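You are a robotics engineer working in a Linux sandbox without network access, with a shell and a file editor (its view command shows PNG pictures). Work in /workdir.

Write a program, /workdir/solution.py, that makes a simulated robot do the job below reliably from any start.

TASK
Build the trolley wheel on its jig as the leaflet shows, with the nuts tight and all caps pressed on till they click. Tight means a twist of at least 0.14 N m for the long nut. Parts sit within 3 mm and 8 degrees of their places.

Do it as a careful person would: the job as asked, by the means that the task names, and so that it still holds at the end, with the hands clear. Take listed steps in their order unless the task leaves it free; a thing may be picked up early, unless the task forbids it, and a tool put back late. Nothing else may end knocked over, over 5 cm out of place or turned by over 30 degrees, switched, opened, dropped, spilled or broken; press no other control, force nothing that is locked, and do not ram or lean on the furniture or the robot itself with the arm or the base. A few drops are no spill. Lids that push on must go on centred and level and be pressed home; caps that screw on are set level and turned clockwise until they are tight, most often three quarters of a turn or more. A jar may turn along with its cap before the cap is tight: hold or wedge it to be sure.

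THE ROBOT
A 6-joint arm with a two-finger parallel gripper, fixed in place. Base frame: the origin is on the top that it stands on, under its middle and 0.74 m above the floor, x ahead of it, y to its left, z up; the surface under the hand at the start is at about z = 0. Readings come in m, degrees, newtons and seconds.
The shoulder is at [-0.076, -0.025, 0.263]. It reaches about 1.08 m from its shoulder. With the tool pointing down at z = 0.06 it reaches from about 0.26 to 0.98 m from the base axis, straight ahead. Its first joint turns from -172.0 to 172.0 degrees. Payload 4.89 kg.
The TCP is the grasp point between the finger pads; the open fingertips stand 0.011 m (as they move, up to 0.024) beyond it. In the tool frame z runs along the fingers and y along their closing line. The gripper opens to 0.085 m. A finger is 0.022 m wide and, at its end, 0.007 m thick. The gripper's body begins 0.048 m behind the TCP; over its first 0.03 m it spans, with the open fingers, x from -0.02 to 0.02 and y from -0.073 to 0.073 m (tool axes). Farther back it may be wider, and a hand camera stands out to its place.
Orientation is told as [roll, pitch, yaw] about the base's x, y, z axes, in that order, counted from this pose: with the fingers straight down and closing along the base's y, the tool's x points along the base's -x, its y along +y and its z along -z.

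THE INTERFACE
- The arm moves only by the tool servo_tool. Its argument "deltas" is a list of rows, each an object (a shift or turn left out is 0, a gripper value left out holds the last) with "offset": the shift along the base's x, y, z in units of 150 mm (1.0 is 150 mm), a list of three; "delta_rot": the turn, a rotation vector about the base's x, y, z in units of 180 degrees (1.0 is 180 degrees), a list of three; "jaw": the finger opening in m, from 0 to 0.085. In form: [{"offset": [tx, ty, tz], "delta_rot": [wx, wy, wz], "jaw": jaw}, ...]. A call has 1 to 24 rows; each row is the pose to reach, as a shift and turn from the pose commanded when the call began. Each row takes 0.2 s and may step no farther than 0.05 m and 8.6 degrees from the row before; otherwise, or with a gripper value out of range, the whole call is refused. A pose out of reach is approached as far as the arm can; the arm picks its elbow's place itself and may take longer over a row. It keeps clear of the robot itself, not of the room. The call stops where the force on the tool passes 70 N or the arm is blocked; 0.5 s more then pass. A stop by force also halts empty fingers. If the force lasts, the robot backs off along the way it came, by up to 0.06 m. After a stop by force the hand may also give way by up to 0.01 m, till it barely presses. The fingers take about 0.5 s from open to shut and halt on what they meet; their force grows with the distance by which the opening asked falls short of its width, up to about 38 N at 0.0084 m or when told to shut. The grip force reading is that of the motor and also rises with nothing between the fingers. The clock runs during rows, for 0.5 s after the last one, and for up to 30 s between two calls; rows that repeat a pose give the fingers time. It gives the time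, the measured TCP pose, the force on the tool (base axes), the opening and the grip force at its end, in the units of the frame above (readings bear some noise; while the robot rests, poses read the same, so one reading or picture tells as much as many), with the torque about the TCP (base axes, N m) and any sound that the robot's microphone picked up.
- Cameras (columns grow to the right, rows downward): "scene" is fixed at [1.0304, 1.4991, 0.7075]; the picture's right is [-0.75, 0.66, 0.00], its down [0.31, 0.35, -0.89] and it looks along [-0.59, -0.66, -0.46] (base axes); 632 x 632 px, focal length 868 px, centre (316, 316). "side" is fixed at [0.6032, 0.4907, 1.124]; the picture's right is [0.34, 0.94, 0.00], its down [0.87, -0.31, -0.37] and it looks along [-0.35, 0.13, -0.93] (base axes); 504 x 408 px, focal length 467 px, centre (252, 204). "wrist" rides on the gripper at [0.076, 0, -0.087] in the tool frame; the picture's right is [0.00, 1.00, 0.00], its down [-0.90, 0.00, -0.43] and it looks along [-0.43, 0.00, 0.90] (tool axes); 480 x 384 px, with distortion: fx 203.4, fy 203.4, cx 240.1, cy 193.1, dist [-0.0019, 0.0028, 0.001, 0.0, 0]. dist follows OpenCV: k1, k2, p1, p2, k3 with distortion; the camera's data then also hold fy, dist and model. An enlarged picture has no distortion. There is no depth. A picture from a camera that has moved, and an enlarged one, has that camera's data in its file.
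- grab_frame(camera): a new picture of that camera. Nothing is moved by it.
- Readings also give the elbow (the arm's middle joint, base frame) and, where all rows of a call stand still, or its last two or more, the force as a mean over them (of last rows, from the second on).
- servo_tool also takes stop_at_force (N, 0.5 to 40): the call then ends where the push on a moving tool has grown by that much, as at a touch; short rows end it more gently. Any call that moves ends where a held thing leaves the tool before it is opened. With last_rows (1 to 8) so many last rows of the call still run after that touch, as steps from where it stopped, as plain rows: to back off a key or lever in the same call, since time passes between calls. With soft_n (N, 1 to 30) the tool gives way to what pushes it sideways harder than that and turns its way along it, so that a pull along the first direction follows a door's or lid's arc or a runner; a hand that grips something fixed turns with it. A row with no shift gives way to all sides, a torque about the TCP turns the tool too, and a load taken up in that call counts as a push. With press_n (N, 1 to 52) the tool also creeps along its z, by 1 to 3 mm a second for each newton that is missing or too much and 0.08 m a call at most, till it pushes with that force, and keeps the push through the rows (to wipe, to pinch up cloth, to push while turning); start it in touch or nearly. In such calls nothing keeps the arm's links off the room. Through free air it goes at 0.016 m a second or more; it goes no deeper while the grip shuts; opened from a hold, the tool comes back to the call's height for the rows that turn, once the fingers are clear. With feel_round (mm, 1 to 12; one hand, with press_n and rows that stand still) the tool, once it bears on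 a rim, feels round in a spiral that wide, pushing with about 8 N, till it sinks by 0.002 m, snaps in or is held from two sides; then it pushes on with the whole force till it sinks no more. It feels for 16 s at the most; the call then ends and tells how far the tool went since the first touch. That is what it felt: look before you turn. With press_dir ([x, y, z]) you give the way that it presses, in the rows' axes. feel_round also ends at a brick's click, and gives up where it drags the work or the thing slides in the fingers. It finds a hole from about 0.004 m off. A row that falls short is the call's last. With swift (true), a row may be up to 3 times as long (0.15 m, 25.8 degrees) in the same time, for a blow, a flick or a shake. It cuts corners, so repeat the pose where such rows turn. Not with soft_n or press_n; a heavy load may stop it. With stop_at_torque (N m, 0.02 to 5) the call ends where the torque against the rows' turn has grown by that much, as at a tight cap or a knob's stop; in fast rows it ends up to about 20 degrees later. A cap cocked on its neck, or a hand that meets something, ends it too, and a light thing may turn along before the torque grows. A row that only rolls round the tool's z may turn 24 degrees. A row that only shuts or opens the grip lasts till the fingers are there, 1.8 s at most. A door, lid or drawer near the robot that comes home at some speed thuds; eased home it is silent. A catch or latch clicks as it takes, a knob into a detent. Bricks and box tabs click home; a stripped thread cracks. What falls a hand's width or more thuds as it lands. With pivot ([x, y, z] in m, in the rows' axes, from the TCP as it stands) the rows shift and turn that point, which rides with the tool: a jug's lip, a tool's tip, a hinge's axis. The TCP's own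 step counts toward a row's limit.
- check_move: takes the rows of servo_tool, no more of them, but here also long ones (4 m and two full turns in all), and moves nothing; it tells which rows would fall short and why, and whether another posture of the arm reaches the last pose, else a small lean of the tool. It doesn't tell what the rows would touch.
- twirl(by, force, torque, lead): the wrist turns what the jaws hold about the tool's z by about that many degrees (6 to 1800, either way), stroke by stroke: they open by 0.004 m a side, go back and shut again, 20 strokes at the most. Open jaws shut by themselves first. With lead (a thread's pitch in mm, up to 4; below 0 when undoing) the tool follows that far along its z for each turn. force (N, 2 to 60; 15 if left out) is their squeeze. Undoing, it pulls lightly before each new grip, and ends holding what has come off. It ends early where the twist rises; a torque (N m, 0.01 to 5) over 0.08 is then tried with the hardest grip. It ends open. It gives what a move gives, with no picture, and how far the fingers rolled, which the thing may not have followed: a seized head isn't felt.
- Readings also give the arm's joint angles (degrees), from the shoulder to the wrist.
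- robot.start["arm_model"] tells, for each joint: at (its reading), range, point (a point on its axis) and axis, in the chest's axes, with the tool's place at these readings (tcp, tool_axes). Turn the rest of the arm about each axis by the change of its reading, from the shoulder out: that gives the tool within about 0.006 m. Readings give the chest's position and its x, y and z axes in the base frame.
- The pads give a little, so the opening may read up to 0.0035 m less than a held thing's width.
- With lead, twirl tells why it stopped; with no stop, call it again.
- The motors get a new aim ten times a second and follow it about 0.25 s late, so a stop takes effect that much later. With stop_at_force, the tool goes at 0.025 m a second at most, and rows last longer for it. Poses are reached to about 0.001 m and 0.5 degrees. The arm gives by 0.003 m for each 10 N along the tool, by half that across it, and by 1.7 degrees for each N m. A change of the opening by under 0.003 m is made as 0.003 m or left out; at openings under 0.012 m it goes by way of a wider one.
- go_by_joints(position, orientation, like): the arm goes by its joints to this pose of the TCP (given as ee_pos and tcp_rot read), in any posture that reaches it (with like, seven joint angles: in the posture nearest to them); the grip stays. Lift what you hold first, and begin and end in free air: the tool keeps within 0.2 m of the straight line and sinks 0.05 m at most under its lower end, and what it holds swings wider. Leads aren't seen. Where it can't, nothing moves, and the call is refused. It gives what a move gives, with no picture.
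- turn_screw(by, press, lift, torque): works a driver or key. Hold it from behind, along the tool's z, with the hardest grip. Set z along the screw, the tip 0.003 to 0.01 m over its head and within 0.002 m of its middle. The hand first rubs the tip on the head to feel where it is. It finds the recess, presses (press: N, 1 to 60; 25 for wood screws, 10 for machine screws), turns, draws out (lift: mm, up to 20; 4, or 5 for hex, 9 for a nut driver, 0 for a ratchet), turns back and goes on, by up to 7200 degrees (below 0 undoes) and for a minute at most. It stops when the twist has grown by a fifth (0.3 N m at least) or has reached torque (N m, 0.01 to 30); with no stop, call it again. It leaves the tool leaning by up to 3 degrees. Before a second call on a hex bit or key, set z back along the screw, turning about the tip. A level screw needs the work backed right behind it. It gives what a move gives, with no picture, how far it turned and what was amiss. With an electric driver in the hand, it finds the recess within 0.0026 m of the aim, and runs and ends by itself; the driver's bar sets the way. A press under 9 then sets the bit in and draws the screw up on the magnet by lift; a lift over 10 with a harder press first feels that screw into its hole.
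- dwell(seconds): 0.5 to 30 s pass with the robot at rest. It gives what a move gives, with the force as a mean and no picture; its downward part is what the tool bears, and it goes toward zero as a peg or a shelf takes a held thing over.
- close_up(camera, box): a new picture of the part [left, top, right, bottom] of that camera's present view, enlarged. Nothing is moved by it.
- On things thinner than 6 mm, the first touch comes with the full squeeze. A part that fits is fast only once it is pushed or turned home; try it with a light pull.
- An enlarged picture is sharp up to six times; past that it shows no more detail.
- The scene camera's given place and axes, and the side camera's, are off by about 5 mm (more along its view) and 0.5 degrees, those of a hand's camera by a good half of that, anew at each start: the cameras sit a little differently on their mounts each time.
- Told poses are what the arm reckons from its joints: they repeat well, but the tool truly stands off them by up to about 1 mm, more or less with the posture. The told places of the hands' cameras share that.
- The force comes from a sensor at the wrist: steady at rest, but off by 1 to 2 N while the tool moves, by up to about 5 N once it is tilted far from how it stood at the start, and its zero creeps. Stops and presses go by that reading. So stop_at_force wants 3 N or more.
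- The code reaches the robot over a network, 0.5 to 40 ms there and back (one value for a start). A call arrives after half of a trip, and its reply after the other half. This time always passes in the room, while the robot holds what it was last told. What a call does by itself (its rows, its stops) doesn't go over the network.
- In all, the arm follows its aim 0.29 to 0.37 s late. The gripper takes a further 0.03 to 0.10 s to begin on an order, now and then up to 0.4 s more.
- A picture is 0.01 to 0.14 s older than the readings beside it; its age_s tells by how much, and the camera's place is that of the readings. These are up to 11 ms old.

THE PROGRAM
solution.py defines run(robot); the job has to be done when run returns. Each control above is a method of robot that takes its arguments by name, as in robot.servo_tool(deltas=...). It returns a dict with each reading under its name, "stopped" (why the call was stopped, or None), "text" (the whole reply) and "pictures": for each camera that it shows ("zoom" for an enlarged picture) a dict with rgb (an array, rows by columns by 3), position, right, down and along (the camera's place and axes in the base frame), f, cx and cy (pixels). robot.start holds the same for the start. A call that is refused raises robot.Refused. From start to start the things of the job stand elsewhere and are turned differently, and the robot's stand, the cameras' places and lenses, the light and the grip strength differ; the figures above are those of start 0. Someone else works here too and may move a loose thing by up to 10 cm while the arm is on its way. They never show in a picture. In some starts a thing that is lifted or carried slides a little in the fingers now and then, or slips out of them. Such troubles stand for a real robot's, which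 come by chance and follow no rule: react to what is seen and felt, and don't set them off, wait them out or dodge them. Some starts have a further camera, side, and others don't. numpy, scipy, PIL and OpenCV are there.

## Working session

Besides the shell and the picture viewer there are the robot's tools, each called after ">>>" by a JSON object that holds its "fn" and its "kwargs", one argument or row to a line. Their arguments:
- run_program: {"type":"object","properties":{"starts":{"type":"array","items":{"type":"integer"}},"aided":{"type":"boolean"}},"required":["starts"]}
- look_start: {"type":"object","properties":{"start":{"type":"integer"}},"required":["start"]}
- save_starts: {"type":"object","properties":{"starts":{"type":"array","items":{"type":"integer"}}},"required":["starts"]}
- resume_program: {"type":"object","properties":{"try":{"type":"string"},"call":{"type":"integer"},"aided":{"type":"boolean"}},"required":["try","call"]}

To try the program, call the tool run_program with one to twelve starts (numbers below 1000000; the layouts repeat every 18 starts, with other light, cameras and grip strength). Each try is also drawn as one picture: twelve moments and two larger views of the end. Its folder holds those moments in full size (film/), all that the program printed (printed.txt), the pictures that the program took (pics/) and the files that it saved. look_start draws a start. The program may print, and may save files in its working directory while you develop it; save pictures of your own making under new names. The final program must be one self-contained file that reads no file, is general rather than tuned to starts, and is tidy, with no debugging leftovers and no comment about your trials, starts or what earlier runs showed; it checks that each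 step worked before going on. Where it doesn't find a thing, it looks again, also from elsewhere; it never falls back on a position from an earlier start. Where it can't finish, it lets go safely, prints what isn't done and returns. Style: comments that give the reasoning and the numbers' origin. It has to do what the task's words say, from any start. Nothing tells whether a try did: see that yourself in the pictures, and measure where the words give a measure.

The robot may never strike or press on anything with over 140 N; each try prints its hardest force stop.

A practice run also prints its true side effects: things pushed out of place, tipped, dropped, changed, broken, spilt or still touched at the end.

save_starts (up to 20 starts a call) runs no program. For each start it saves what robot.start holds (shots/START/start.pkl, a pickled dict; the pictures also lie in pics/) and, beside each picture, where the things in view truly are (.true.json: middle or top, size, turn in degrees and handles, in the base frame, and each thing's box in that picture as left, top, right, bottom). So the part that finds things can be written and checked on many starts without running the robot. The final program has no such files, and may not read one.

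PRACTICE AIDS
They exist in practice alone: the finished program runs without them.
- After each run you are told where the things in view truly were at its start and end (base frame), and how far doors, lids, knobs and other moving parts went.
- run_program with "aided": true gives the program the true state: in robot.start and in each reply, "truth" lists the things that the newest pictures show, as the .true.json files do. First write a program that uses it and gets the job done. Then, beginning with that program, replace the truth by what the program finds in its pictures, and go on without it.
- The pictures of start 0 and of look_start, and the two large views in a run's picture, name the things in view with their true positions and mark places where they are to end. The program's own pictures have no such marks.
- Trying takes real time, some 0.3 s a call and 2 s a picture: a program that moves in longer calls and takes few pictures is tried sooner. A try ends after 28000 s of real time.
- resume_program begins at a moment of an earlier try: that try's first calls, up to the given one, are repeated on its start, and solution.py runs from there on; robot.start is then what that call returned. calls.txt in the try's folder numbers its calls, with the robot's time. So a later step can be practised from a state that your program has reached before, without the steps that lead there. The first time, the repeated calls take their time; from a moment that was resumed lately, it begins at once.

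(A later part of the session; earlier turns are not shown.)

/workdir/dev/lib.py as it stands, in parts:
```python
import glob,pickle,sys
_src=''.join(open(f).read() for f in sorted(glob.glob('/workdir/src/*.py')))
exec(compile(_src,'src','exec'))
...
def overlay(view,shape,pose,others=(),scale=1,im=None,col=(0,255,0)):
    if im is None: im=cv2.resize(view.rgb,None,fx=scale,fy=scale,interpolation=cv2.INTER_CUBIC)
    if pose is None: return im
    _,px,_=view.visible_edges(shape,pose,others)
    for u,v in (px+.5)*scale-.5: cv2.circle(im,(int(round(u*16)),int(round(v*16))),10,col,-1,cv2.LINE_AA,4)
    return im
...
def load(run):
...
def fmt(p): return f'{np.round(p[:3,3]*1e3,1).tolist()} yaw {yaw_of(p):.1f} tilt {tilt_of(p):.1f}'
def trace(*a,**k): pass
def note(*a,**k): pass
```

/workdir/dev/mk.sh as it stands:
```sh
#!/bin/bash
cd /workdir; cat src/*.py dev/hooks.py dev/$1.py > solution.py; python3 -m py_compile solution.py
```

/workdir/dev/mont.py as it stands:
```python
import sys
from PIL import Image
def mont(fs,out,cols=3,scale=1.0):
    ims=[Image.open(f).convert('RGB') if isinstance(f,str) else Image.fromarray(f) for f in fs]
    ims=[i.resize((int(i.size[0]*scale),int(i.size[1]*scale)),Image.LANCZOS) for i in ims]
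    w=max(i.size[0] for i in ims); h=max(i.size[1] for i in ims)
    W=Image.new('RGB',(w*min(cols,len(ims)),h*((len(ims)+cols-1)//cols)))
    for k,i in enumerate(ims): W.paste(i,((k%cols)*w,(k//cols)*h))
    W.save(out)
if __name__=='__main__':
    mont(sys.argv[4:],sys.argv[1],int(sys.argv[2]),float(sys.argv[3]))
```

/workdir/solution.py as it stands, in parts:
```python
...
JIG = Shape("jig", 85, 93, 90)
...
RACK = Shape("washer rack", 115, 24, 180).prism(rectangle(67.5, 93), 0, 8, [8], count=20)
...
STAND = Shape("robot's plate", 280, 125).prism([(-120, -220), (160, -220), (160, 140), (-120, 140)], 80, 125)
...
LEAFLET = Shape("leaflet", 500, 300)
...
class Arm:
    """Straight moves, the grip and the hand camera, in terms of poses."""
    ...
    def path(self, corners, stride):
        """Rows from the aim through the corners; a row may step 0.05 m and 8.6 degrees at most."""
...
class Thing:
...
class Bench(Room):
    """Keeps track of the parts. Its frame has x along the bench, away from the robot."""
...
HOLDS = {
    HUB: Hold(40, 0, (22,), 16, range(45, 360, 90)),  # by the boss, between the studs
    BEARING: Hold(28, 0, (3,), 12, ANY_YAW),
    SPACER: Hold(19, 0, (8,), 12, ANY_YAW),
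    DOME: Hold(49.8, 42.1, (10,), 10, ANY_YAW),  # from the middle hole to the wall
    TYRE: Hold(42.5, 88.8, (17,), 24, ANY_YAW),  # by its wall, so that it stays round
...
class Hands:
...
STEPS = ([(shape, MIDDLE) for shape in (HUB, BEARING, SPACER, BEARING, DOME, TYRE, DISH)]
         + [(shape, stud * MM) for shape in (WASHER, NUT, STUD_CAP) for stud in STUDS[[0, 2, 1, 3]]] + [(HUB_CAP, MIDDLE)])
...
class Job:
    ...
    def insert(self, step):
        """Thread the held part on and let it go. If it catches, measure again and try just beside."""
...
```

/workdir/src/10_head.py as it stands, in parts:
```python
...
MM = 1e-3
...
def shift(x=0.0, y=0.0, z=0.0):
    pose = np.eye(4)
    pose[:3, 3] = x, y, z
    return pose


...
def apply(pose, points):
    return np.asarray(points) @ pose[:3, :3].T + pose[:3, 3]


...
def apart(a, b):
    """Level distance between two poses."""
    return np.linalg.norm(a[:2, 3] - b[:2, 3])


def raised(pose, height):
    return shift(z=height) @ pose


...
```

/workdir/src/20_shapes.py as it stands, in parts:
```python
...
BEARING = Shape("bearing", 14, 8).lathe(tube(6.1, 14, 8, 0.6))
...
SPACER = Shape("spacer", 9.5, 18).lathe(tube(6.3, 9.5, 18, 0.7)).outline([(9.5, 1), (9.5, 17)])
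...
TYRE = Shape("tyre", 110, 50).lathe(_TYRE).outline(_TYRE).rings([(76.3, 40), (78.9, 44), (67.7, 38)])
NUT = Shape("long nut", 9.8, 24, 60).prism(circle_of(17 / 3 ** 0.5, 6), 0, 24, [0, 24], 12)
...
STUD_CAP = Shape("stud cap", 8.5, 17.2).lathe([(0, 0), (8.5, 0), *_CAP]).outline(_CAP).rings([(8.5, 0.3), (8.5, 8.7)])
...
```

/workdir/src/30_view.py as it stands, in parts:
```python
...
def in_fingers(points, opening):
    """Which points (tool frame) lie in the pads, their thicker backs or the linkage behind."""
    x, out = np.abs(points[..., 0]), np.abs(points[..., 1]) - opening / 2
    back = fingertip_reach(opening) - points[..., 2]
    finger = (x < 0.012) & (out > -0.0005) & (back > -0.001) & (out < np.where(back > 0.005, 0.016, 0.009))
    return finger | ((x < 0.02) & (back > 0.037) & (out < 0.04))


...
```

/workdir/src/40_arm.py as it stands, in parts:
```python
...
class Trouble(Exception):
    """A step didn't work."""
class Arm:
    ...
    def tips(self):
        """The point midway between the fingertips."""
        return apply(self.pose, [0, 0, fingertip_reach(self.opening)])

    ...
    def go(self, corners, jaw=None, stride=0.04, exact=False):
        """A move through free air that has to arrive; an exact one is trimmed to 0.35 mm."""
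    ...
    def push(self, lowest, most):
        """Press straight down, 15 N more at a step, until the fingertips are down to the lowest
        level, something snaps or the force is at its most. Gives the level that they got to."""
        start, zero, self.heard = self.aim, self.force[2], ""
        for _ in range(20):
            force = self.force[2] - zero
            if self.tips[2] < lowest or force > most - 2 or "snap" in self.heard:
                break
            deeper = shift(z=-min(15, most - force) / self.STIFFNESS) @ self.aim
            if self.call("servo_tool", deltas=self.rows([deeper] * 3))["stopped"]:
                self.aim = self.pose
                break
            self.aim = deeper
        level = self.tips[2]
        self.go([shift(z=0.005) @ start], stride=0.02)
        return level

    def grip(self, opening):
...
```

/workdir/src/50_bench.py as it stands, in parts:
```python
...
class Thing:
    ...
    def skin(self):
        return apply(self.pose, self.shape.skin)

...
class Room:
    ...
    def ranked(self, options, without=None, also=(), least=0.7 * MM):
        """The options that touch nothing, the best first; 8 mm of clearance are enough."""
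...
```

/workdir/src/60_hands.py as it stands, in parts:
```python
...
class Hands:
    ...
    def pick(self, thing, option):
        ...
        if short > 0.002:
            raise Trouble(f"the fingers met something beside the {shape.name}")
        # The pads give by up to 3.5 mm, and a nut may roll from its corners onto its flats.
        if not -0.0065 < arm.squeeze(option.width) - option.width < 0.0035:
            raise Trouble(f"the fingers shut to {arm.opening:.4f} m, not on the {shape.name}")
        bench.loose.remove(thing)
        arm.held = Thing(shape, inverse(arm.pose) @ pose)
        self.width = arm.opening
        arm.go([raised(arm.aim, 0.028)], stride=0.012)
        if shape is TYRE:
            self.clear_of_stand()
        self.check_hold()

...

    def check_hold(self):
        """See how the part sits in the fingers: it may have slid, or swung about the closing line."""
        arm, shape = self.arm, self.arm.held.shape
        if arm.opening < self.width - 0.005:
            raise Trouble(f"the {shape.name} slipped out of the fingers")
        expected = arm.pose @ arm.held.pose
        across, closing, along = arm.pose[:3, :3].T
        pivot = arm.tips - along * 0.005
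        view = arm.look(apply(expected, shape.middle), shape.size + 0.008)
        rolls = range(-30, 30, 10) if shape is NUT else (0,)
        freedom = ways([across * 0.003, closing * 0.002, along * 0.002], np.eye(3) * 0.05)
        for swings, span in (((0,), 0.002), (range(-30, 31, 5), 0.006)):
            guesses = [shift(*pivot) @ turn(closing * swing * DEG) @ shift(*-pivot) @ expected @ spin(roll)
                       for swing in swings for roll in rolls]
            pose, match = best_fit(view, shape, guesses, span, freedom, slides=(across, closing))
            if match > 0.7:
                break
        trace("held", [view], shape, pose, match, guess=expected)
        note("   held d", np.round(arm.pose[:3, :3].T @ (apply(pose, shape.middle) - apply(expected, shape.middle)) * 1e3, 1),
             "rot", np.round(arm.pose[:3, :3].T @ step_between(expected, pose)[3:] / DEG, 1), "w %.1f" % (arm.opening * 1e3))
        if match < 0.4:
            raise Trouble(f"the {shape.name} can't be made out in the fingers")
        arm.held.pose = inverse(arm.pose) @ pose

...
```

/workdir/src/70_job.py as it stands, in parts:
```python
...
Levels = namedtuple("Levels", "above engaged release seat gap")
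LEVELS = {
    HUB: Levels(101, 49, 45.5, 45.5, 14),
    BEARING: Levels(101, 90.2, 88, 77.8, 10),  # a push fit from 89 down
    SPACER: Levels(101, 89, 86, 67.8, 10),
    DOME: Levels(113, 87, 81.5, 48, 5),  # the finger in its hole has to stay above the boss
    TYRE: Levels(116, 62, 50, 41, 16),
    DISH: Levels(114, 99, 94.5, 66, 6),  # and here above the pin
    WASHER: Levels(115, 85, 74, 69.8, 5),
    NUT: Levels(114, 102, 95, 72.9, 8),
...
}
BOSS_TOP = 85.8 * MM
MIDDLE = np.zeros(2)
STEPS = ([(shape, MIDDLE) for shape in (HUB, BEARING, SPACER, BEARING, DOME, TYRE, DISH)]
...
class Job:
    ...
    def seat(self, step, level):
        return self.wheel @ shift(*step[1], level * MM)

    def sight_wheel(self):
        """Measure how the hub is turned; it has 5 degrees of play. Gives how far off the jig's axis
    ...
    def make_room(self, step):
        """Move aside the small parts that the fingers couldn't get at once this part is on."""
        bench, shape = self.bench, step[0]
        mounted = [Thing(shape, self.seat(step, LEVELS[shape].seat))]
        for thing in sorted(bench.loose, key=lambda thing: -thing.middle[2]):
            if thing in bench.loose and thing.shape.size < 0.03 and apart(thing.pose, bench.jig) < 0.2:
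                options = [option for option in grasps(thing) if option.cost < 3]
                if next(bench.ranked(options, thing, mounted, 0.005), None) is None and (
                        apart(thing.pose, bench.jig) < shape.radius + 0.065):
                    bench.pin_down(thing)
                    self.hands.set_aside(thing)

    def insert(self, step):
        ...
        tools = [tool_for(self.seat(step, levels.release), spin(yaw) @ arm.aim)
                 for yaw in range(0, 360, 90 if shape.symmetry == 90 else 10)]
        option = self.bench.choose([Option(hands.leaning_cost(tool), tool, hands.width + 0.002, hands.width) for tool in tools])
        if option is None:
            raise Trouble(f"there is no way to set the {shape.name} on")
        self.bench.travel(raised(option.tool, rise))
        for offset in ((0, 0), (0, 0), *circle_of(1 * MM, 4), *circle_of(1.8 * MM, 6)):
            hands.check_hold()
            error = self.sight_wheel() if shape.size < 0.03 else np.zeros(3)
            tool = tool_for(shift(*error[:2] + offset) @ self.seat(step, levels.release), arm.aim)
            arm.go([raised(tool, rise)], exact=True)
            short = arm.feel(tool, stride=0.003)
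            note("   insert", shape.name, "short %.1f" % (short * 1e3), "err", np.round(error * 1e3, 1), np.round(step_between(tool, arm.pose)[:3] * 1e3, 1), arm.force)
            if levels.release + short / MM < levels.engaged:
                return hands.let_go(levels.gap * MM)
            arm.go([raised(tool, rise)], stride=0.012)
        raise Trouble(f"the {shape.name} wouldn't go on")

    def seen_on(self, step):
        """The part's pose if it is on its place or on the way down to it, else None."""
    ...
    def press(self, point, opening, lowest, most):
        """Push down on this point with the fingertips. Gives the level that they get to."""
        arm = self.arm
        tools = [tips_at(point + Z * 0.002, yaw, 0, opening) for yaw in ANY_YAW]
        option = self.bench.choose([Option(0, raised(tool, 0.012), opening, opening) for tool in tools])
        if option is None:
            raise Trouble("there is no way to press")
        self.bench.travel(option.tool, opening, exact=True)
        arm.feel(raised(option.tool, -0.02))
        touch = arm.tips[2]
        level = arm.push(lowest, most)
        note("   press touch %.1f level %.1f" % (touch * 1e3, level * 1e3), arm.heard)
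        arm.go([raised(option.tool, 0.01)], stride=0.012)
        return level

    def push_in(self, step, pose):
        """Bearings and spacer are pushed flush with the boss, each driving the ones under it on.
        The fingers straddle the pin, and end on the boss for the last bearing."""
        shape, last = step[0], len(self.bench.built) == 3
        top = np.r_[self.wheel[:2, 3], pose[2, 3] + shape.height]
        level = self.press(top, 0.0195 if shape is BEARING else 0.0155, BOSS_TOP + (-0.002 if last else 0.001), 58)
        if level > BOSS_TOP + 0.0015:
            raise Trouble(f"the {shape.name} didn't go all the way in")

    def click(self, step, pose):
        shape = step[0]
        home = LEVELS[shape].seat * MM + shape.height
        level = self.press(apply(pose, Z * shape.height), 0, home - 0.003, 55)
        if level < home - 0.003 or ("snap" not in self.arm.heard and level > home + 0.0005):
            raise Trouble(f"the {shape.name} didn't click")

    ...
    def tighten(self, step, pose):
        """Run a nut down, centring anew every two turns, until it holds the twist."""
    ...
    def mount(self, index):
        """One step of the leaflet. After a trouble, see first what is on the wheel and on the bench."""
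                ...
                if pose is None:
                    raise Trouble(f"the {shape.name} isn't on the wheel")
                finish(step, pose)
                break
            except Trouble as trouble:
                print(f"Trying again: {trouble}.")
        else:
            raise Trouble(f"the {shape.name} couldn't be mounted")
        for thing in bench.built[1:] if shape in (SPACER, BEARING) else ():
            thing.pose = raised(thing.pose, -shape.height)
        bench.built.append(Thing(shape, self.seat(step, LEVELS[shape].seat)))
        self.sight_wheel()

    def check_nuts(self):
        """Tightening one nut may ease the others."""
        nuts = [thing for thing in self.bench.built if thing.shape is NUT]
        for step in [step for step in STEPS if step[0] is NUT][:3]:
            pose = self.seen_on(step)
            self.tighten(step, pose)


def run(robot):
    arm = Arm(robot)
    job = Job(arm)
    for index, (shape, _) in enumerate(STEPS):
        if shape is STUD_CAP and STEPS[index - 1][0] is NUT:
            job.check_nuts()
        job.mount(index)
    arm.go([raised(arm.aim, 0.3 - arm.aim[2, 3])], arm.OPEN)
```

```bash
cd /workdir && sed -n '/=== step 5/,/=== step 7/p' runs/029_start11/trace.txt | grep -v " scan \|wheel" | cut -c1-150 | tail -52; grep -n "left the" -B3 -A1 runs/029_start11/moves.txt | awk '$2>590 && $2<830' | cut -c1-190; awk '$2>828 && $2<838' runs/029_start4/calls.txt | awk '{print $3}' | uniq -c
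```

```text
   down [ 0.3  0.  -0.3] cost 0.0
  [124] held long nut [53.5, 574.3, 36.7] yaw -143.1 tilt 89.7 m=1.00  t=51
   held d [ 0.3 -0.7 -0.4] rot [-0.7 -0.4  0.3] w 19.6
  [125] held long nut [70.8, 838.1, 37.7] yaw -78.7 tilt 90.1 m=1.00  t=51
   held d [-0.1  0.2  0.2] rot [ 0.1  0.1 -0.1] w 19.6
  [126] inspect tyre [142.3, 302.8, 0.0] yaw -0.3 tilt 0.0 m=0.95  t=52
  [128] glance tyre [142.2, 302.5, 0.0] yaw -0.3 tilt 0.0 m=0.72  t=52
   down [0.1 0.1 0. ] cost 0.0
   !! servo_tool stopped in row 3: the held thing left the tool; the commanded pose is now the measured one
#### Trying again: the tyre slipped out of the fingers.
  [129] on tyre [200.8, 499.6, 29.9] yaw 44.6 tilt 4.9 m=0.27  t=52
   on: colour 0.10 depth 12.3 off 0.9
  [152] inspect tyre [142.4, 303.6, 0.0] yaw -0.3 tilt 0.0 m=0.95  t=66
  [154] glance tyre [142.5, 303.3, 0.0] yaw -0.3 tilt 0.0 m=0.65  t=66
   down [ 0.6 -0.4  0.3] cost 5.551115123125783e-15
  [155] held tyre [141.9, 302.9, 27.8] yaw -0.2 tilt 0.3 m=0.56  t=67
   held d [ 0.8 -0.1 -0.1] rot [-0.1 -0.2 -0. ] w 42.4
  [156] held tyre [200.1, 500.3, 115.2] yaw -20.3 tilt 0.1 m=0.53  t=67
   held d [-0.3 -0.2  0.6] rot [0.1 0.1 0. ] w 42.4
   insert tyre short 0.8 err [0. 0. 0.] [0.8 0.  0.1] [-0.4  0.4 -5. ]
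  [157] on tyre [201.2, 501.8, 39.7] yaw 44.6 tilt 0.2 m=0.95  t=67
   on: colour 0.89 depth 2.2 off 1.7
=== step 6 upper rim half clock 688
  [160] inspect upper rim half [282.6, 940.8, 0.0] yaw 19.1 tilt 0.0 m=0.90  t=68
  [162] inspect upper rim half [267.2, 883.3, 0.0] yaw 19.7 tilt 0.0 m=0.95  t=69
  [164] glance upper rim half [266.6, 882.3, 0.0] yaw 19.1 tilt 0.0 m=0.90  t=69
   down [ 0.7 -0.1  0.3] cost 1.1257139034106105
   !! servo_tool stopped in row 3: the held thing left the tool; the commanded pose is now the measured one
#### Trying again: the upper rim half slipped out of the fingers.
  [165] on upper rim half [201.2, 501.5, 67.8] yaw 44.6 tilt 3.1 m=0.54  t=69
   on: colour 0.11 depth 12.8 off 1.4
  [184] inspect upper rim half [271.4, 888.4, 0.0] yaw 18.7 tilt 0.0 m=0.95  t=83
  [186] glance upper rim half [270.4, 887.6, 0.0] yaw 18.6 tilt 0.0 m=0.75  t=83
   down [-0.1  0.6  0.2] cost 1.71643266199928
  [187] held upper rim half [269.5, 887.7, 27.3] yaw 18.9 tilt 1.1 m=0.96  t=83
   held d [ 1.2  0.5 -0.2] rot [ 0.3 -0.9 -0.5] w 56.8
   !! servo_tool stopped in row 13: the held thing left the tool; the commanded pose is now the measured one
#### Trying again: the upper rim half slipped out of the fingers.
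  [188] on upper rim half [201.2, 501.5, 67.2] yaw 44.5 tilt 3.5 m=0.55  t=84
   on: colour 0.11 depth 13.6 off 1.4
  [216] inspect upper rim half [251.4, 759.2, 5.0] yaw -57.9 tilt 0.6 m=1.00  t=106
  [218] inspect upper rim half [251.7, 759.2, 6.6] yaw 32.1 tilt 0.7 m=1.00  t=108
  [220] glance upper rim half [251.3, 758.5, 6.6] yaw 32.0 tilt 0.7 m=0.79  t=108
   down [ 0.2 -0.3  1. ] cost 0.0
  [221] held upper rim half [251.2, 758.7, 35.8] yaw 32.9 tilt 1.1 m=0.99  t=108
   held d [ 0.   0.  -1.5] rot [ 0.1 -1.1 -0.9] w 57.2
  [222] held upper rim half [201.1, 501.1, 114.3] yaw 45.2 tilt 0.3 m=0.91  t=108
   held d [-0.5  0.3  0.1] rot [-0.3 -0.3 -0.2] w 57.2
   insert upper rim half short 0.8 err [0. 0. 0.] [-0.   0.5  0.6] [ 0.7 -0.1 -2.5]
  [223] on upper rim half [200.5, 501.0, 64.7] yaw 45.6 tilt 0.3 m=0.90  t=109
   on: colour 1.00 depth 1.9 off 0.6
=== step 7 washer clock 943
254-[129] 595.3 servo_tool n=3 [] jaw=None p=[219.4, 346.1, 83.9] r=[-0.1, -0.3, 119.3] F=[0.2, 0.1, -0.7] M=[-0.02, 0.03, 0.0] w=0.0664 
255-[129] 597.8 servo_tool n=9 ['stop_at_force'] jaw=None p=[219.5, 346.5, 39.2] r=[-0.2, 0.2, 119.7] F=[1.2, 0.7, 0.0] M=[-0.1, 0.17, 0.01] w=0.0664 
256-[129] 599.1 servo_tool n=1 [] jaw=0.033 p=[219.7, 346.5, 38.9] r=[-0.5, 0.1, 119.8] F=[-0.7, -2.7, 1.5] M=[0.34, -0.09, 0.05] w=0.0424 
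257:[129] 600.5 servo_tool n=3 [] jaw=None p=[219.4, 346.6, 66.9] r=[-0.1, 0.2, 119.7] F=[0.9, -0.7, -0.8] M=[0.09, 0.15, -0.02] w=0.0332 stopped in row 3: the held thing left the tool; the 
258-[129] 601.8 servo_tool n=1 [] jaw=0.0382 p=[219.4, 346.6, 67.2] r=[-0.2, 0.2, 119.7] F=[1.0, -0.8, -1.0] M=[0.09, 0.15, -0.02] w=0.0384 
296-[165] 731.1 servo_tool n=9 ['stop_at_force'] jaw=None p=[257.9, 837.6, 17.4] r=[-0.1, 0.0, -10.9] F=[-0.4, -1.1, 0.6] M=[0.09, -0.05, 0.0] w=0.068 stopped in row 9: the force on the tool
297-[165] 732.2 servo_tool n=2 [] jaw=None p=[258.6, 836.9, 20.1] r=[-0.2, 0.1, -10.9] F=[0.0, -0.6, -1.0] M=[0.11, 0.0, -0.01] w=0.068 
298-[165] 733.3 servo_tool n=1 [] jaw=0.048299999999999996 p=[258.6, 837.0, 20.4] r=[0.1, 0.1, -10.9] F=[0.8, -1.2, -1.1] M=[0.24, 0.13, 0.0] w=0.0572 
299:[165] 734.7 servo_tool n=3 [] jaw=None p=[258.6, 837.0, 48.2] r=[0.0, 0.1, -10.9] F=[-0.4, 0.3, -0.5] M=[-0.03, -0.05, -0.01] w=0.048 stopped in row 3: the held thing left the tool; the 
300-[165] 735.8 servo_tool n=1 [] jaw=0.053 p=[258.6, 837.0, 48.2] r=[0.0, 0.1, -10.9] F=[-0.2, 0.2, -0.4] M=[-0.01, -0.03, -0.01] w=0.0528 
320-[187] 813.4 servo_tool n=2 [] jaw=None p=[261.1, 843.0, 20.0] r=[0.1, -0.1, -11.3] F=[1.3, 0.1, -0.5] M=[-0.02, 0.19, 0.0] w=0.068 
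321-[187] 814.4 servo_tool n=1 [] jaw=0.048299999999999996 p=[261.1, 843.1, 20.3] r=[0.4, -0.1, -11.2] F=[1.6, -0.1, 0.6] M=[0.03, 0.21, 0.04] w=0.0568 
322-[187] 815.7 servo_tool n=3 [] jaw=None p=[261.2, 842.7, 47.8] r=[0.0, -0.1, -11.3] F=[0.7, -0.1, -2.4] M=[-0.06, 0.11, 0.0] w=0.0568 
323:[188] 819.0 servo_tool n=24 [] jaw=None p=[241.4, 683.4, 105.0] r=[0.7, 0.2, -0.6] F=[0.2, -0.4, -0.2] M=[0.04, 0.06, 0.0] w=0.048 stopped in row 13: the held thing left the tool; the co
324-[188] 820.1 servo_tool n=1 [] jaw=0.053 p=[241.5, 683.3, 105.2] r=[0.6, 0.2, -0.6] F=[0.5, -0.5, 0.0] M=[0.06, 0.09, 0.0] w=0.0532 
     11 s
```

```bash
cd /workdir && cat > dev/full.py <<'E'
_run=run; _mount=Job.mount; _call=Arm.call; _CALLS=[0]; _T=[0]; _JOB=[None]
class _Counting:
    def __init__(s,r): s._r=r
    def __getattr__(s,n):
        v=getattr(s._r,n)
        if n in('start','Refused') or not callable(v): return v
        def f(**k):
            _CALLS[0]+=1; r=v(**k)
            if n=='check_move' and 'would fall short' in r:
                with open('moves.txt','a') as o: o.write(f'[{_N[0]}] check {r[:260]}\n')
            return r
        return f
def _c(self,control,**k):
    r=_call(self,control,**k); _T[0]=r['clock']
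    with open('moves.txt','a') as f: f.write(f"[{_N[0]}] {r['clock']:.1f} #{_CALLS[0]} {control[:5]} n={len(k.get('deltas',()))} {[x for x in k if x!='deltas']} jaw={k.get('deltas',[{}])[0].get('jaw')} p={np.round(np.array(r['ee_pos'])*1e3,1).tolist()} r={r['tcp_rot']} F={r['wrist_force']} M={r['moment']} w={r['grip_width']} {(r.get('stopped') or '')[:60]}\n")
    if r.get('stopped') and 'stop_at_force' not in k: note('   !!',control,r['stopped'][:150])
    if r.get('heard'): note('   heard',r['heard'])
    return r
Arm.call=_c
_SH={s.name:s for s in (JIG,RACK,STAND,LEAFLET,*HOLDS)}
def _dump(job,name):
    b=job.bench; pk=lambda L:[(t.shape.name,t.pose) for t in L]
    pickle.dump(dict(mount=job.arm.mount,jig=b.jig,frame=b.frame,front=b.front,wood=b.wood,fixed=pk(b.fixed),built=pk(b.built),loose=pk(b.loose),wheel=job.wheel,axis=job.arm.axis),open(name,'wb'))
def restore(robot,d):
    if 'arm_model' not in robot.start: robot.start['arm_model']={'point':[list(d['axis']-robot.start['chest position'][:2])]}
    arm=Arm(_Counting(robot)); arm.mount=d['mount']; b=Bench.__new__(Bench); b.arm=arm
    for k in('jig','frame','front','wood'): setattr(b,k,d[k])
    for k in('fixed','built','loose'): setattr(b,k,[Thing(_SH[n],p) for n,p in d[k]])
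    job=Job.__new__(Job); job.arm,job.bench,job.hands,job.wheel=arm,b,Hands(b),d['wheel']; _JOB[0]=job
    return job
def _m(self,i):
    _JOB[0]=self; _dump(self,f'state{i}.pkl')
    note(f'=== step {i} {STEPS[i][0].name} clock {_T[0]:.0f} call {_CALLS[0]}'); _mount(self,i)
Job.mount=_m
_print=print
def print(*a): note('####',*a); _print(f'[{_N[0]} t{_T[0]:.0f}]',*a)
def guarded(f,*a):
    import traceback
    try: f(*a); print('finished')
    except Exception: note(traceback.format_exc()); print(traceback.format_exc()[-260:])
    if _JOB[0]: _dump(_JOB[0],'state_end.pkl')
def run(robot): guarded(_run,_Counting(robot))
E
cat > dev/res.sh <<'E'
#!/bin/bash
# dev/res.sh <run> <state name> <script>: a solution.py that goes on from a saved state
cd /workdir; cat src/*.py dev/hooks.py dev/full.py > solution.py
python3 - "$1" "$2" >> solution.py <<'P'
import sys,base64
print("import base64\nSTATE=pickle.loads(base64.b64decode(%r))"%base64.b64encode(open(f'/workdir/runs/{sys.argv[1]}/state{sys.argv[2]}.pkl','rb').read()))
print("FIRST=%s"%(sys.argv[2] if sys.argv[2].isdigit() else 0))
P
cat dev/$3.py >> solution.py; echo 'def run(robot): guarded(test,restore(robot,STATE))' >> solution.py; python3 -m py_compile solution.py
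grep "=== step $2 " runs/$1/trace.txt; tail -1 runs/$1/calls.txt
E
chmod +x dev/res.sh
cat > dev/goon.py <<'E'
def test(job): job.build(FIRST)
E
python3 - <<'E'
import sys; sys.path.insert(0,'/workdir/dev')
from lib import *
L=load('029_start4'); e=L[162]; v=e['views'][0]
print(fmt(v.tool), fmt(e['pose']))
print([(s.name,np.round(p[:3,3]*1e3,1)) for s,p in L[164]['others']])
E
grep -n " 82[0-9]\.\| 83[0-9]\." runs/029_start4/calls.txt | awk '{print $2,$4}' | uniq -c
```

```text
[369.0, 653.5, 68.1] yaw -179.8 tilt 179.8 [368.5, 653.5, 45.1] yaw 0.1 tilt 0.2
[('hub', array([200.5, 500.8,  45.5])), ('bearing', array([200.5, 500.8,  51.8])), ('spacer', array([200.5, 500.8,  59.8])), ('bearing', array([200.5, 500.8,  77.8])), ('lower rim half', array([200.5, 500.8,  48. ])), ('tyre', array([200.5, 500.8,  41. ])), ('upper rim half', array([200.5, 500.8,  66. ])), ('washer', array([231.3, 532.2,  69.8])), ('washer', array([169.7, 469.4,  69.8])), ('washer', array([169.1, 531.6,  69.8]))]
      1 825.4 servo_tool
      1 826.5 servo_tool
      1 826.5 close_up
      1 826.8 check_move
      1 831.5 servo_tool
      1 831.5 close_up
      1 832.5 servo_tool
      1 834.1 servo_tool
      1 835.2 servo_tool
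      1 836.5 servo_tool
      1 836.5 close_up
      2 836.6 check_move
      1 837.8 servo_tool
      1 837.9 check_move
```

```bash
cd /workdir && cat > dev/v.py <<'E'
from lib import *
run=sys.argv[1]; L=load(run); ims=[]
for n in map(int,sys.argv[2:]):
    e=L[n]
    for v in e['views'][:1]:
        im=overlay(v,e['shape'],e['pose'],e['others'],2)
        if e['guess'] is not None: overlay(v,e['shape'],e['guess'],e['others'],2,im,(255,0,255))
        ims.append(im)
mont(ims,'/workdir/tmp/a.png',2,0.85)
E
python3 dev/v.py 029_start4 82 83 87 88
```

```text
(no output)
```

View /workdir/tmp/a.png

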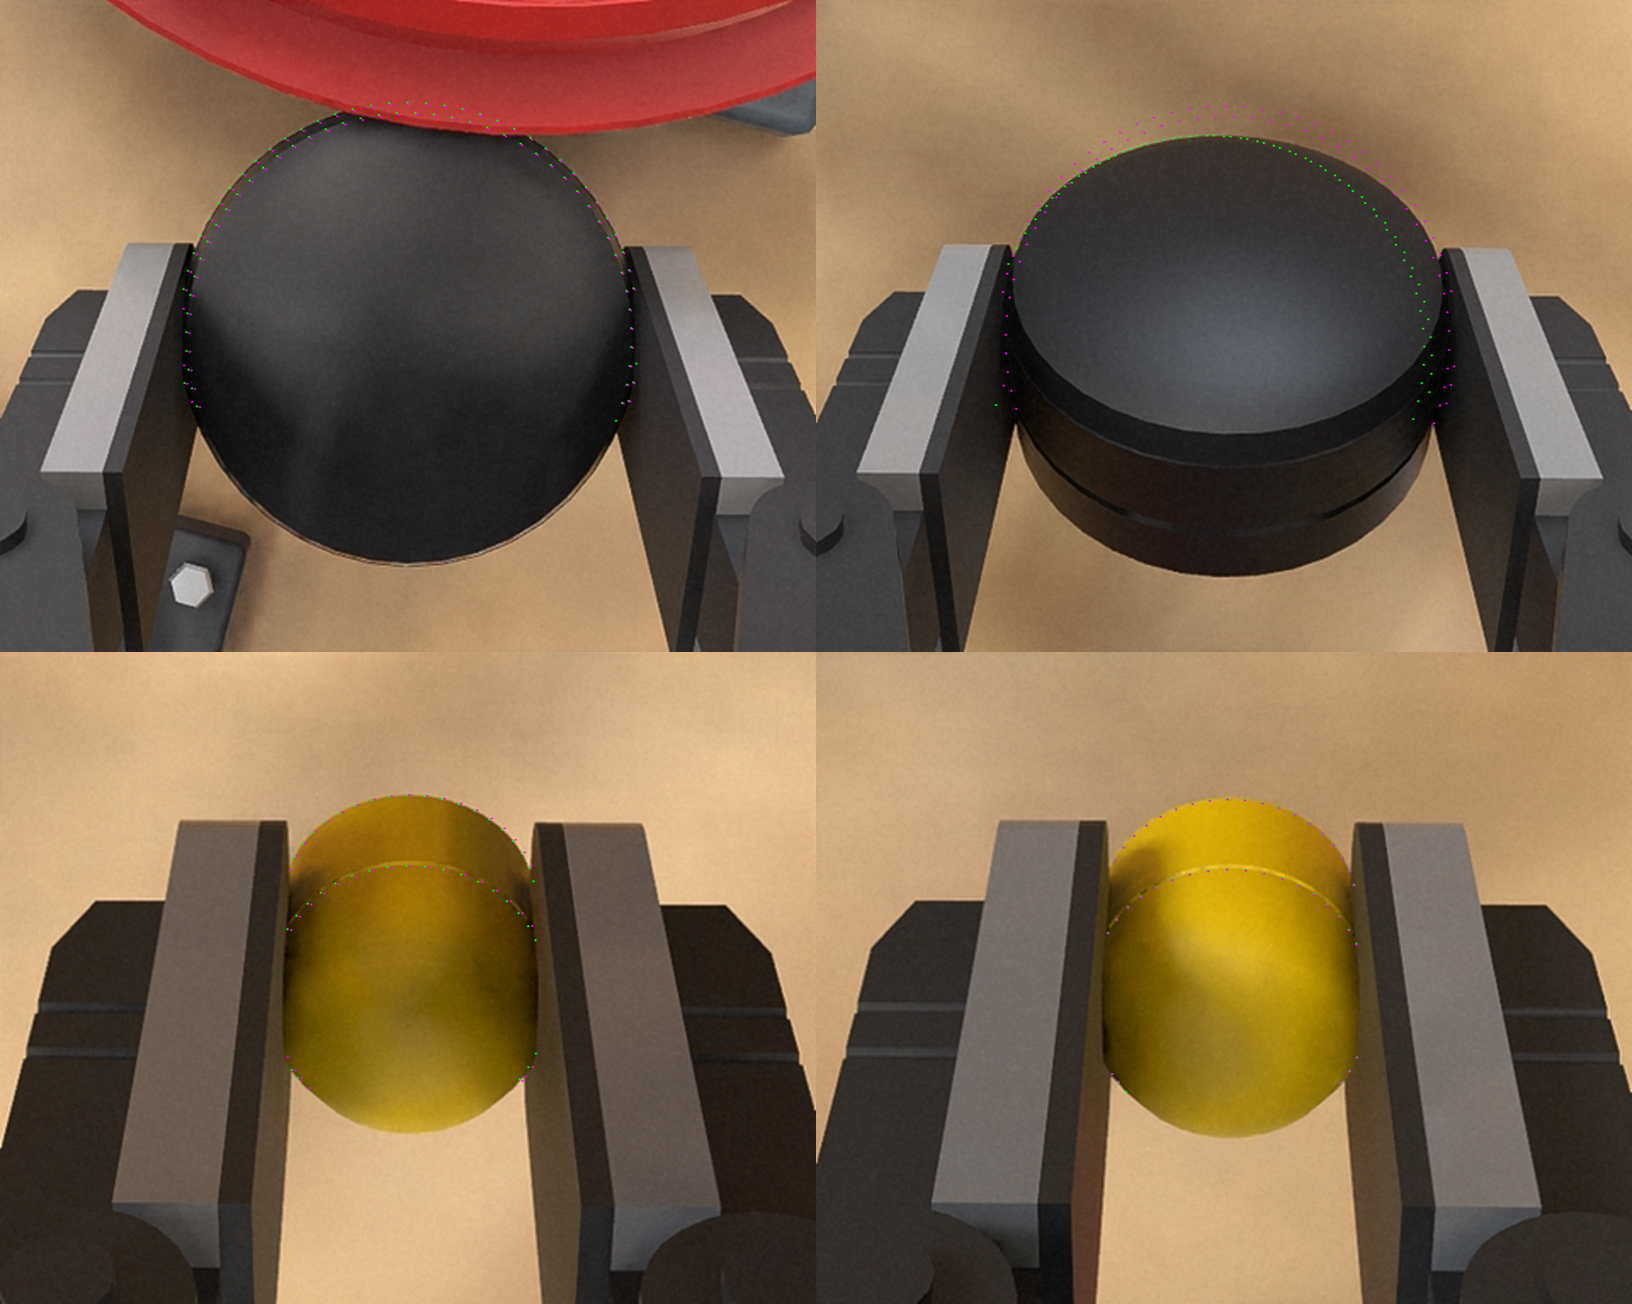

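```bash
cd /workdir && cat > dev/ed.py <<'E'
def sub(f,a,b,n=1):
    s=open(f).read(); assert a in s,(f,a); open(f,'w').write(s.replace(a,b,n))
def cut(f,a,z,b):
    """replace from a up to (not including) z"""
    s=open(f).read(); i=s.index(a); j=s.index(z,i) if z else len(s); open(f,'w').write(s[:i]+b+s[j:])
P='/workdir/src/'
T,S,V,A,G,B,H,J=(P+x+'.py' for x in ('10_head','20_shapes','30_view','40_arm','45_jig','50_bench','60_hands','70_job'))
E
cd dev && python3 - <<'E'
from ed import *
sub(V,"(back > 0.037) & (out < 0.04))","(back > 0.037) & (out > (0.037 - back) / 2) & (out < 0.04))")
sub(A,'''        start, zero, self.heard = self.aim, self.force[2], ""''','''        zero, self.heard = self.force[2], ""''')
sub(A,'''        level = self.tips[2]
        self.go([shift(z=0.005) @ start], stride=0.02)
        return level
''','''        return self.tips[2]
''')
cut(H,"        arm.go([raised(arm.aim, 0.028)], stride=0.012)\n        if shape is TYRE","    def check_hold",'''        self.lift()
        self.check_hold()

    def lift(self):
        """Lift the held part, first drawing it out from under the robot's plate or the wheel."""
        arm, bench, held = self.arm, self.bench, self.arm.held
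        points, middle = apply(arm.pose, held.skin), apply(arm.pose, held.middle)
        height, way = 0.028, np.zeros(2)
        for roof in bench.fixed[:2] + bench.built:
            over = roof.skin[roof.skin[:, 2] > points[:, 2].max()]
            over = over[cKDTree(points[:, :2]).query(over[:, :2], distance_upper_bound=0.006)[0] < 0.006]
            if len(over) and roof.middle[2] > middle[2]:
                height = min(height, max(over[:, 2].min() - points[:, 2].max() - 0.005, 0.002))
                away = (middle - np.clip(middle, roof.skin.min(0), roof.skin.max(0)) if roof.shape is STAND
                        else middle - roof.middle)[:2]
                away /= np.linalg.norm(away)
                way = max(way, away * ((over[:, :2] @ away).max() - (points[:, :2] @ away).min() + 0.022), key=np.linalg.norm)
        arm.go([raised(arm.aim, height), shift(*way, height) @ arm.aim, shift(*way, 0.028) @ arm.aim], stride=0.012)

''')
sub(H,"for swings, span in (((0,), 0.002), (range(-30, 31, 5), 0.006)):","for swings, span in (((0,), 0.002), (range(-90, 91, 6), 0.006)):")
sub(J,"WASHER: Levels(115, 85, 74, 69.8, 5),","WASHER: Levels(115, 95, 83, 69.8, 5),")
sub(J,"BOSS_TOP = 85.8 * MM\n","BOSS_TOP, PIN_TOP = 85.8 * MM, 93 * MM\n")
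sub(J,'''                if next(bench.ranked(options, thing, mounted, 0.005), None) is None and (
                        apart(thing.pose, bench.jig) < shape.radius + 0.065):''','''                out = apart(shift(*thing.middle), bench.jig) - shape.radius
                if out < thing.shape.size + 0.006 or (
                        out < 0.065 and next(bench.ranked(options, thing, mounted, 0.005), None) is None):''')
sub(J,'''            if levels.release + short / MM < levels.engaged:
''','''            if shape is BEARING and levels.release + short / MM < levels.engaged + 6:
                # The second one drives the spacer ahead of it until it is on the pin itself.
                lowest = arm.tips[2] - short + MM
                short = arm.push(lowest, 50) - lowest + MM
                arm.aim = arm.pose
                note("   pushed", short, arm.force)
            if levels.release + short / MM < levels.engaged:
''')
sub(J,'''        arm.go([raised(option.tool, 0.01)], stride=0.012)
''','''        arm.go([raised(option.tool, 0.01)], stride=0.02)
''')
cut(J,'''        """Bearings and spacer are pushed flush''',"    def click",'''        """Each part drives the ones under it on. Shut fingers push the spacer down to the pin's top;
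        for a bearing they straddle the pin and end on the boss."""
        shape, last = step[0], len(self.bench.built) == 3
        top = np.r_[self.wheel[:2, 3], pose[2, 3] + shape.height]
        opening, end = (0.0195, BOSS_TOP) if shape is BEARING else (0, PIN_TOP)
        if self.press(top, opening, end + (-0.002 if last else 0.001), 64) > end + 0.0015:
            raise Trouble(f"the {shape.name} didn't go all the way in")

''')
sub(J,"SPACER: Levels(101, 89, 86, 67.8, 10),","SPACER: Levels(101, 89, 86, 75.3, 10),")
cut(J,'''        for thing in bench.built[1:] if shape in (SPACER, BEARING) else ():''',"        self.sight_wheel()\n\n    def check_nuts",'''        if shape is BEARING:  # what it drove on is out of sight in the hub
            bench.built = bench.built[:1]
        bench.built.append(Thing(shape, self.seat(step, LEVELS[shape].seat)))
''')
sub(J,"        if shape is BEARING:  # what it drove on is out of sight in the hub\n            bench.built = bench.built[:1]","        if shape in (BEARING, SPACER):  # what it drove on is out of sight in the hub\n            del bench.built[1:]")
sub(J,"shape, last = step[0], len(self.bench.built) == 3","shape, last = step[0], self.bench.built[-1].shape is SPACER")
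cut(J,"    def check_nuts(self):",None,'''    def check_nuts(self):
        """Tightening one nut may ease the others."""
        for step in [step for step in STEPS if step[0] is NUT][:3]:
            pose = self.seen_on(step)
            self.tighten(step, pose)

    def build(self, first=0):
        for index, (shape, _) in list(enumerate(STEPS))[first:]:
            if shape is STUD_CAP and STEPS[index - 1][0] is NUT:
                self.check_nuts()
            self.mount(index)
        self.arm.go([raised(self.arm.aim, 0.3 - self.arm.aim[2, 3])], self.arm.OPEN)


def run(robot):
    Job(Arm(robot)).build()
''')
E
cd .. && dev/mk.sh full
```

```text
(no output)
```

>>> {"fn": "run_program", "kwargs": {
  "starts": [1,6,13]
}}

```text
start 1: the program ran to its end; ended at 979 s after 760 calls; force stops 0; side effects: sw washer0 is still touched; picture: runs/030_start1/film.png
truly, at the start (base frame, m): 
truly, at the end (base frame, m): studded hub middle [0.2, 0.5, 0.077], turned 180.0 degrees; sealed bearing middle [0.2, 0.5, 0.056], turned 21.0 degrees; sealed bearing middle [0.2, 0.5, 0.082], turned -166.0 degrees; spacer tube middle [0.2, 0.5, 0.069], turned 178.0 degrees; rim half middle [0.2, 0.5, 0.058], turned 90.0 degrees; rim half middle [0.2, 0.501, 0.076], turned 0.0 degrees; solid tyre middle [0.2, 0.5, 0.067], turned 114.0 degrees; flat washer middle [0.367, 0.653, 0.046], turned 90.0 degrees; flat washer middle [0.169, 0.531, 0.072], turned 40.0 degrees; flat washer middle [0.169, 0.469, 0.072], turned 102.0 degrees; flat washer middle [0.232, 0.531, 0.072], turned 23.0 degrees; long nut middle [0.141, 0.83, 0.009], turned -15.0 degrees; stud cap middle [0.07, 0.771, 0.009], turned -8.0 degrees; long nut middle [0.15, 0.75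, 0.009], turned -15.0 degrees; stud cap middle [0.22, 0.83, 0.009], turned 5.0 degrees; long nut middle [0.33, 0.561, 0.009], turned -79.0 degrees
[34 t110] Trying again: the long nut slipped out of the fingers.
[140 t678] Trying again: there is no way to set the tyre on.
[205 t979] ~~~~~~~~~~~~~~^^^^^^^^^^^^^^^^^^^^^^^^^
  File "solution.py", line 1687, in f
    with open('moves.txt','a') as o: o.write(f'[{_N[0]}] check {r[:260]}\n')
                                                                ~^^^^^^
KeyError: slice(None, 260, None)

start 6: the program ran to its end; ended at 710 s after 547 calls; force stops 0; side effects: none; picture: runs/030_start6/film.png
truly, at the start (base frame, m): 
truly, at the end (base frame, m): studded hub middle [0.2, 0.5, 0.077], turned 180.0 degrees; sealed bearing middle [0.2, 0.5, 0.056], turned 99.0 degrees; sealed bearing middle [0.2, 0.5, 0.082], turned -35.0 degrees; spacer tube middle [0.2, 0.5, 0.069], turned -5.0 degrees; rim half middle [0.201, 0.5, 0.058], turned 90.0 degrees; rim half middle [0.289, 0.948, 0.009], turned 148.0 degrees; solid tyre middle [0.2, 0.5, 0.067], turned 114.0 degrees; flat washer middle [0.367, 0.653, 0.019], turned 90.0 degrees; flat washer middle [0.319, 0.653, 0.019], turned 90.0 degrees; flat washer middle [0.271, 0.653, 0.019], turned 90.0 degrees; flat washer middle [0.223, 0.653, 0.019], turned 90.0 degrees; long nut middle [0.388, 0.601, 0.009], turned -138.0 degrees; stud cap middle [0.172, 0.831, 0.009], turned -66.0 degrees; long nut middle [0.131, 0.76, 0.009], turned 172.0 degrees; stud cap middle [0.13, 0.701, 0.009], turned 160.0 degrees; long nut middle [0.068, 0.54, 0.009], turned 49.0 degrees
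[51 t185] Trying again: the fingers shut to 0.0189 m, not on the bearing.
[156 t710] ~~~~~~~~~~~~~~^^^^^^^^^^^^^^^^^^^^^^^^^
  File "solution.py", line 1687, in f
    with open('moves.txt','a') as o: o.write(f'[{_N[0]}] check {r[:260]}\n')
                                                                ~^^^^^^
KeyError: slice(None, 260, None)

start 13: the program ran to its end; ended at 549 s after 409 calls; force stops 0; side effects: none; picture: runs/030_start13/film.png
truly, at the start (base frame, m): 
truly, at the end (base frame, m): studded hub middle [0.2, 0.5, 0.077], turned -180.0 degrees; sealed bearing middle [0.2, 0.5, 0.082], turned 103.0 degrees; sealed bearing middle [0.2, 0.5, 0.056], turned -15.0 degrees; spacer tube middle [0.2, 0.5, 0.069], turned 55.0 degrees; rim half middle [0.201, 0.5, 0.058], turned 90.0 degrees; rim half middle [0.357, 0.95, 0.009], turned 14.0 degrees; solid tyre middle [0.201, 0.501, 0.067], turned 118.0 degrees; flat washer middle [0.367, 0.653, 0.019], turned 90.0 degrees; flat washer middle [0.319, 0.653, 0.019], turned 90.0 degrees; flat washer middle [0.271, 0.653, 0.019], turned 90.0 degrees; flat washer middle [0.223, 0.653, 0.019], turned 90.0 degrees; long nut middle [0.396, 0.606, 0.009], turned -110.0 degrees; stud cap middle [0.13, 0.73, 0.009], turned -138.0 degrees; long nut middle [0.386, 0.735, 0.017], turned 24.0 degrees; stud cap middle [0.255, 0.818, 0.009], turned -84.0 degrees; long nut middle [0.206, 0.712, 0.017], turned -100.0 degrees
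[77 t328] Trying again: the bearing didn't go all the way in.
[106 t548] ~~~~~~~~~~~~~~^^^^^^^^^^^^^^^^^^^^^^^^^
  File "solution.py", line 1687, in f
    with open('moves.txt','a') as o: o.write(f'[{_N[0]}] check {r[:260]}\n')
                                                                ~^^^^^^
KeyError: slice(None, 260, None)
```

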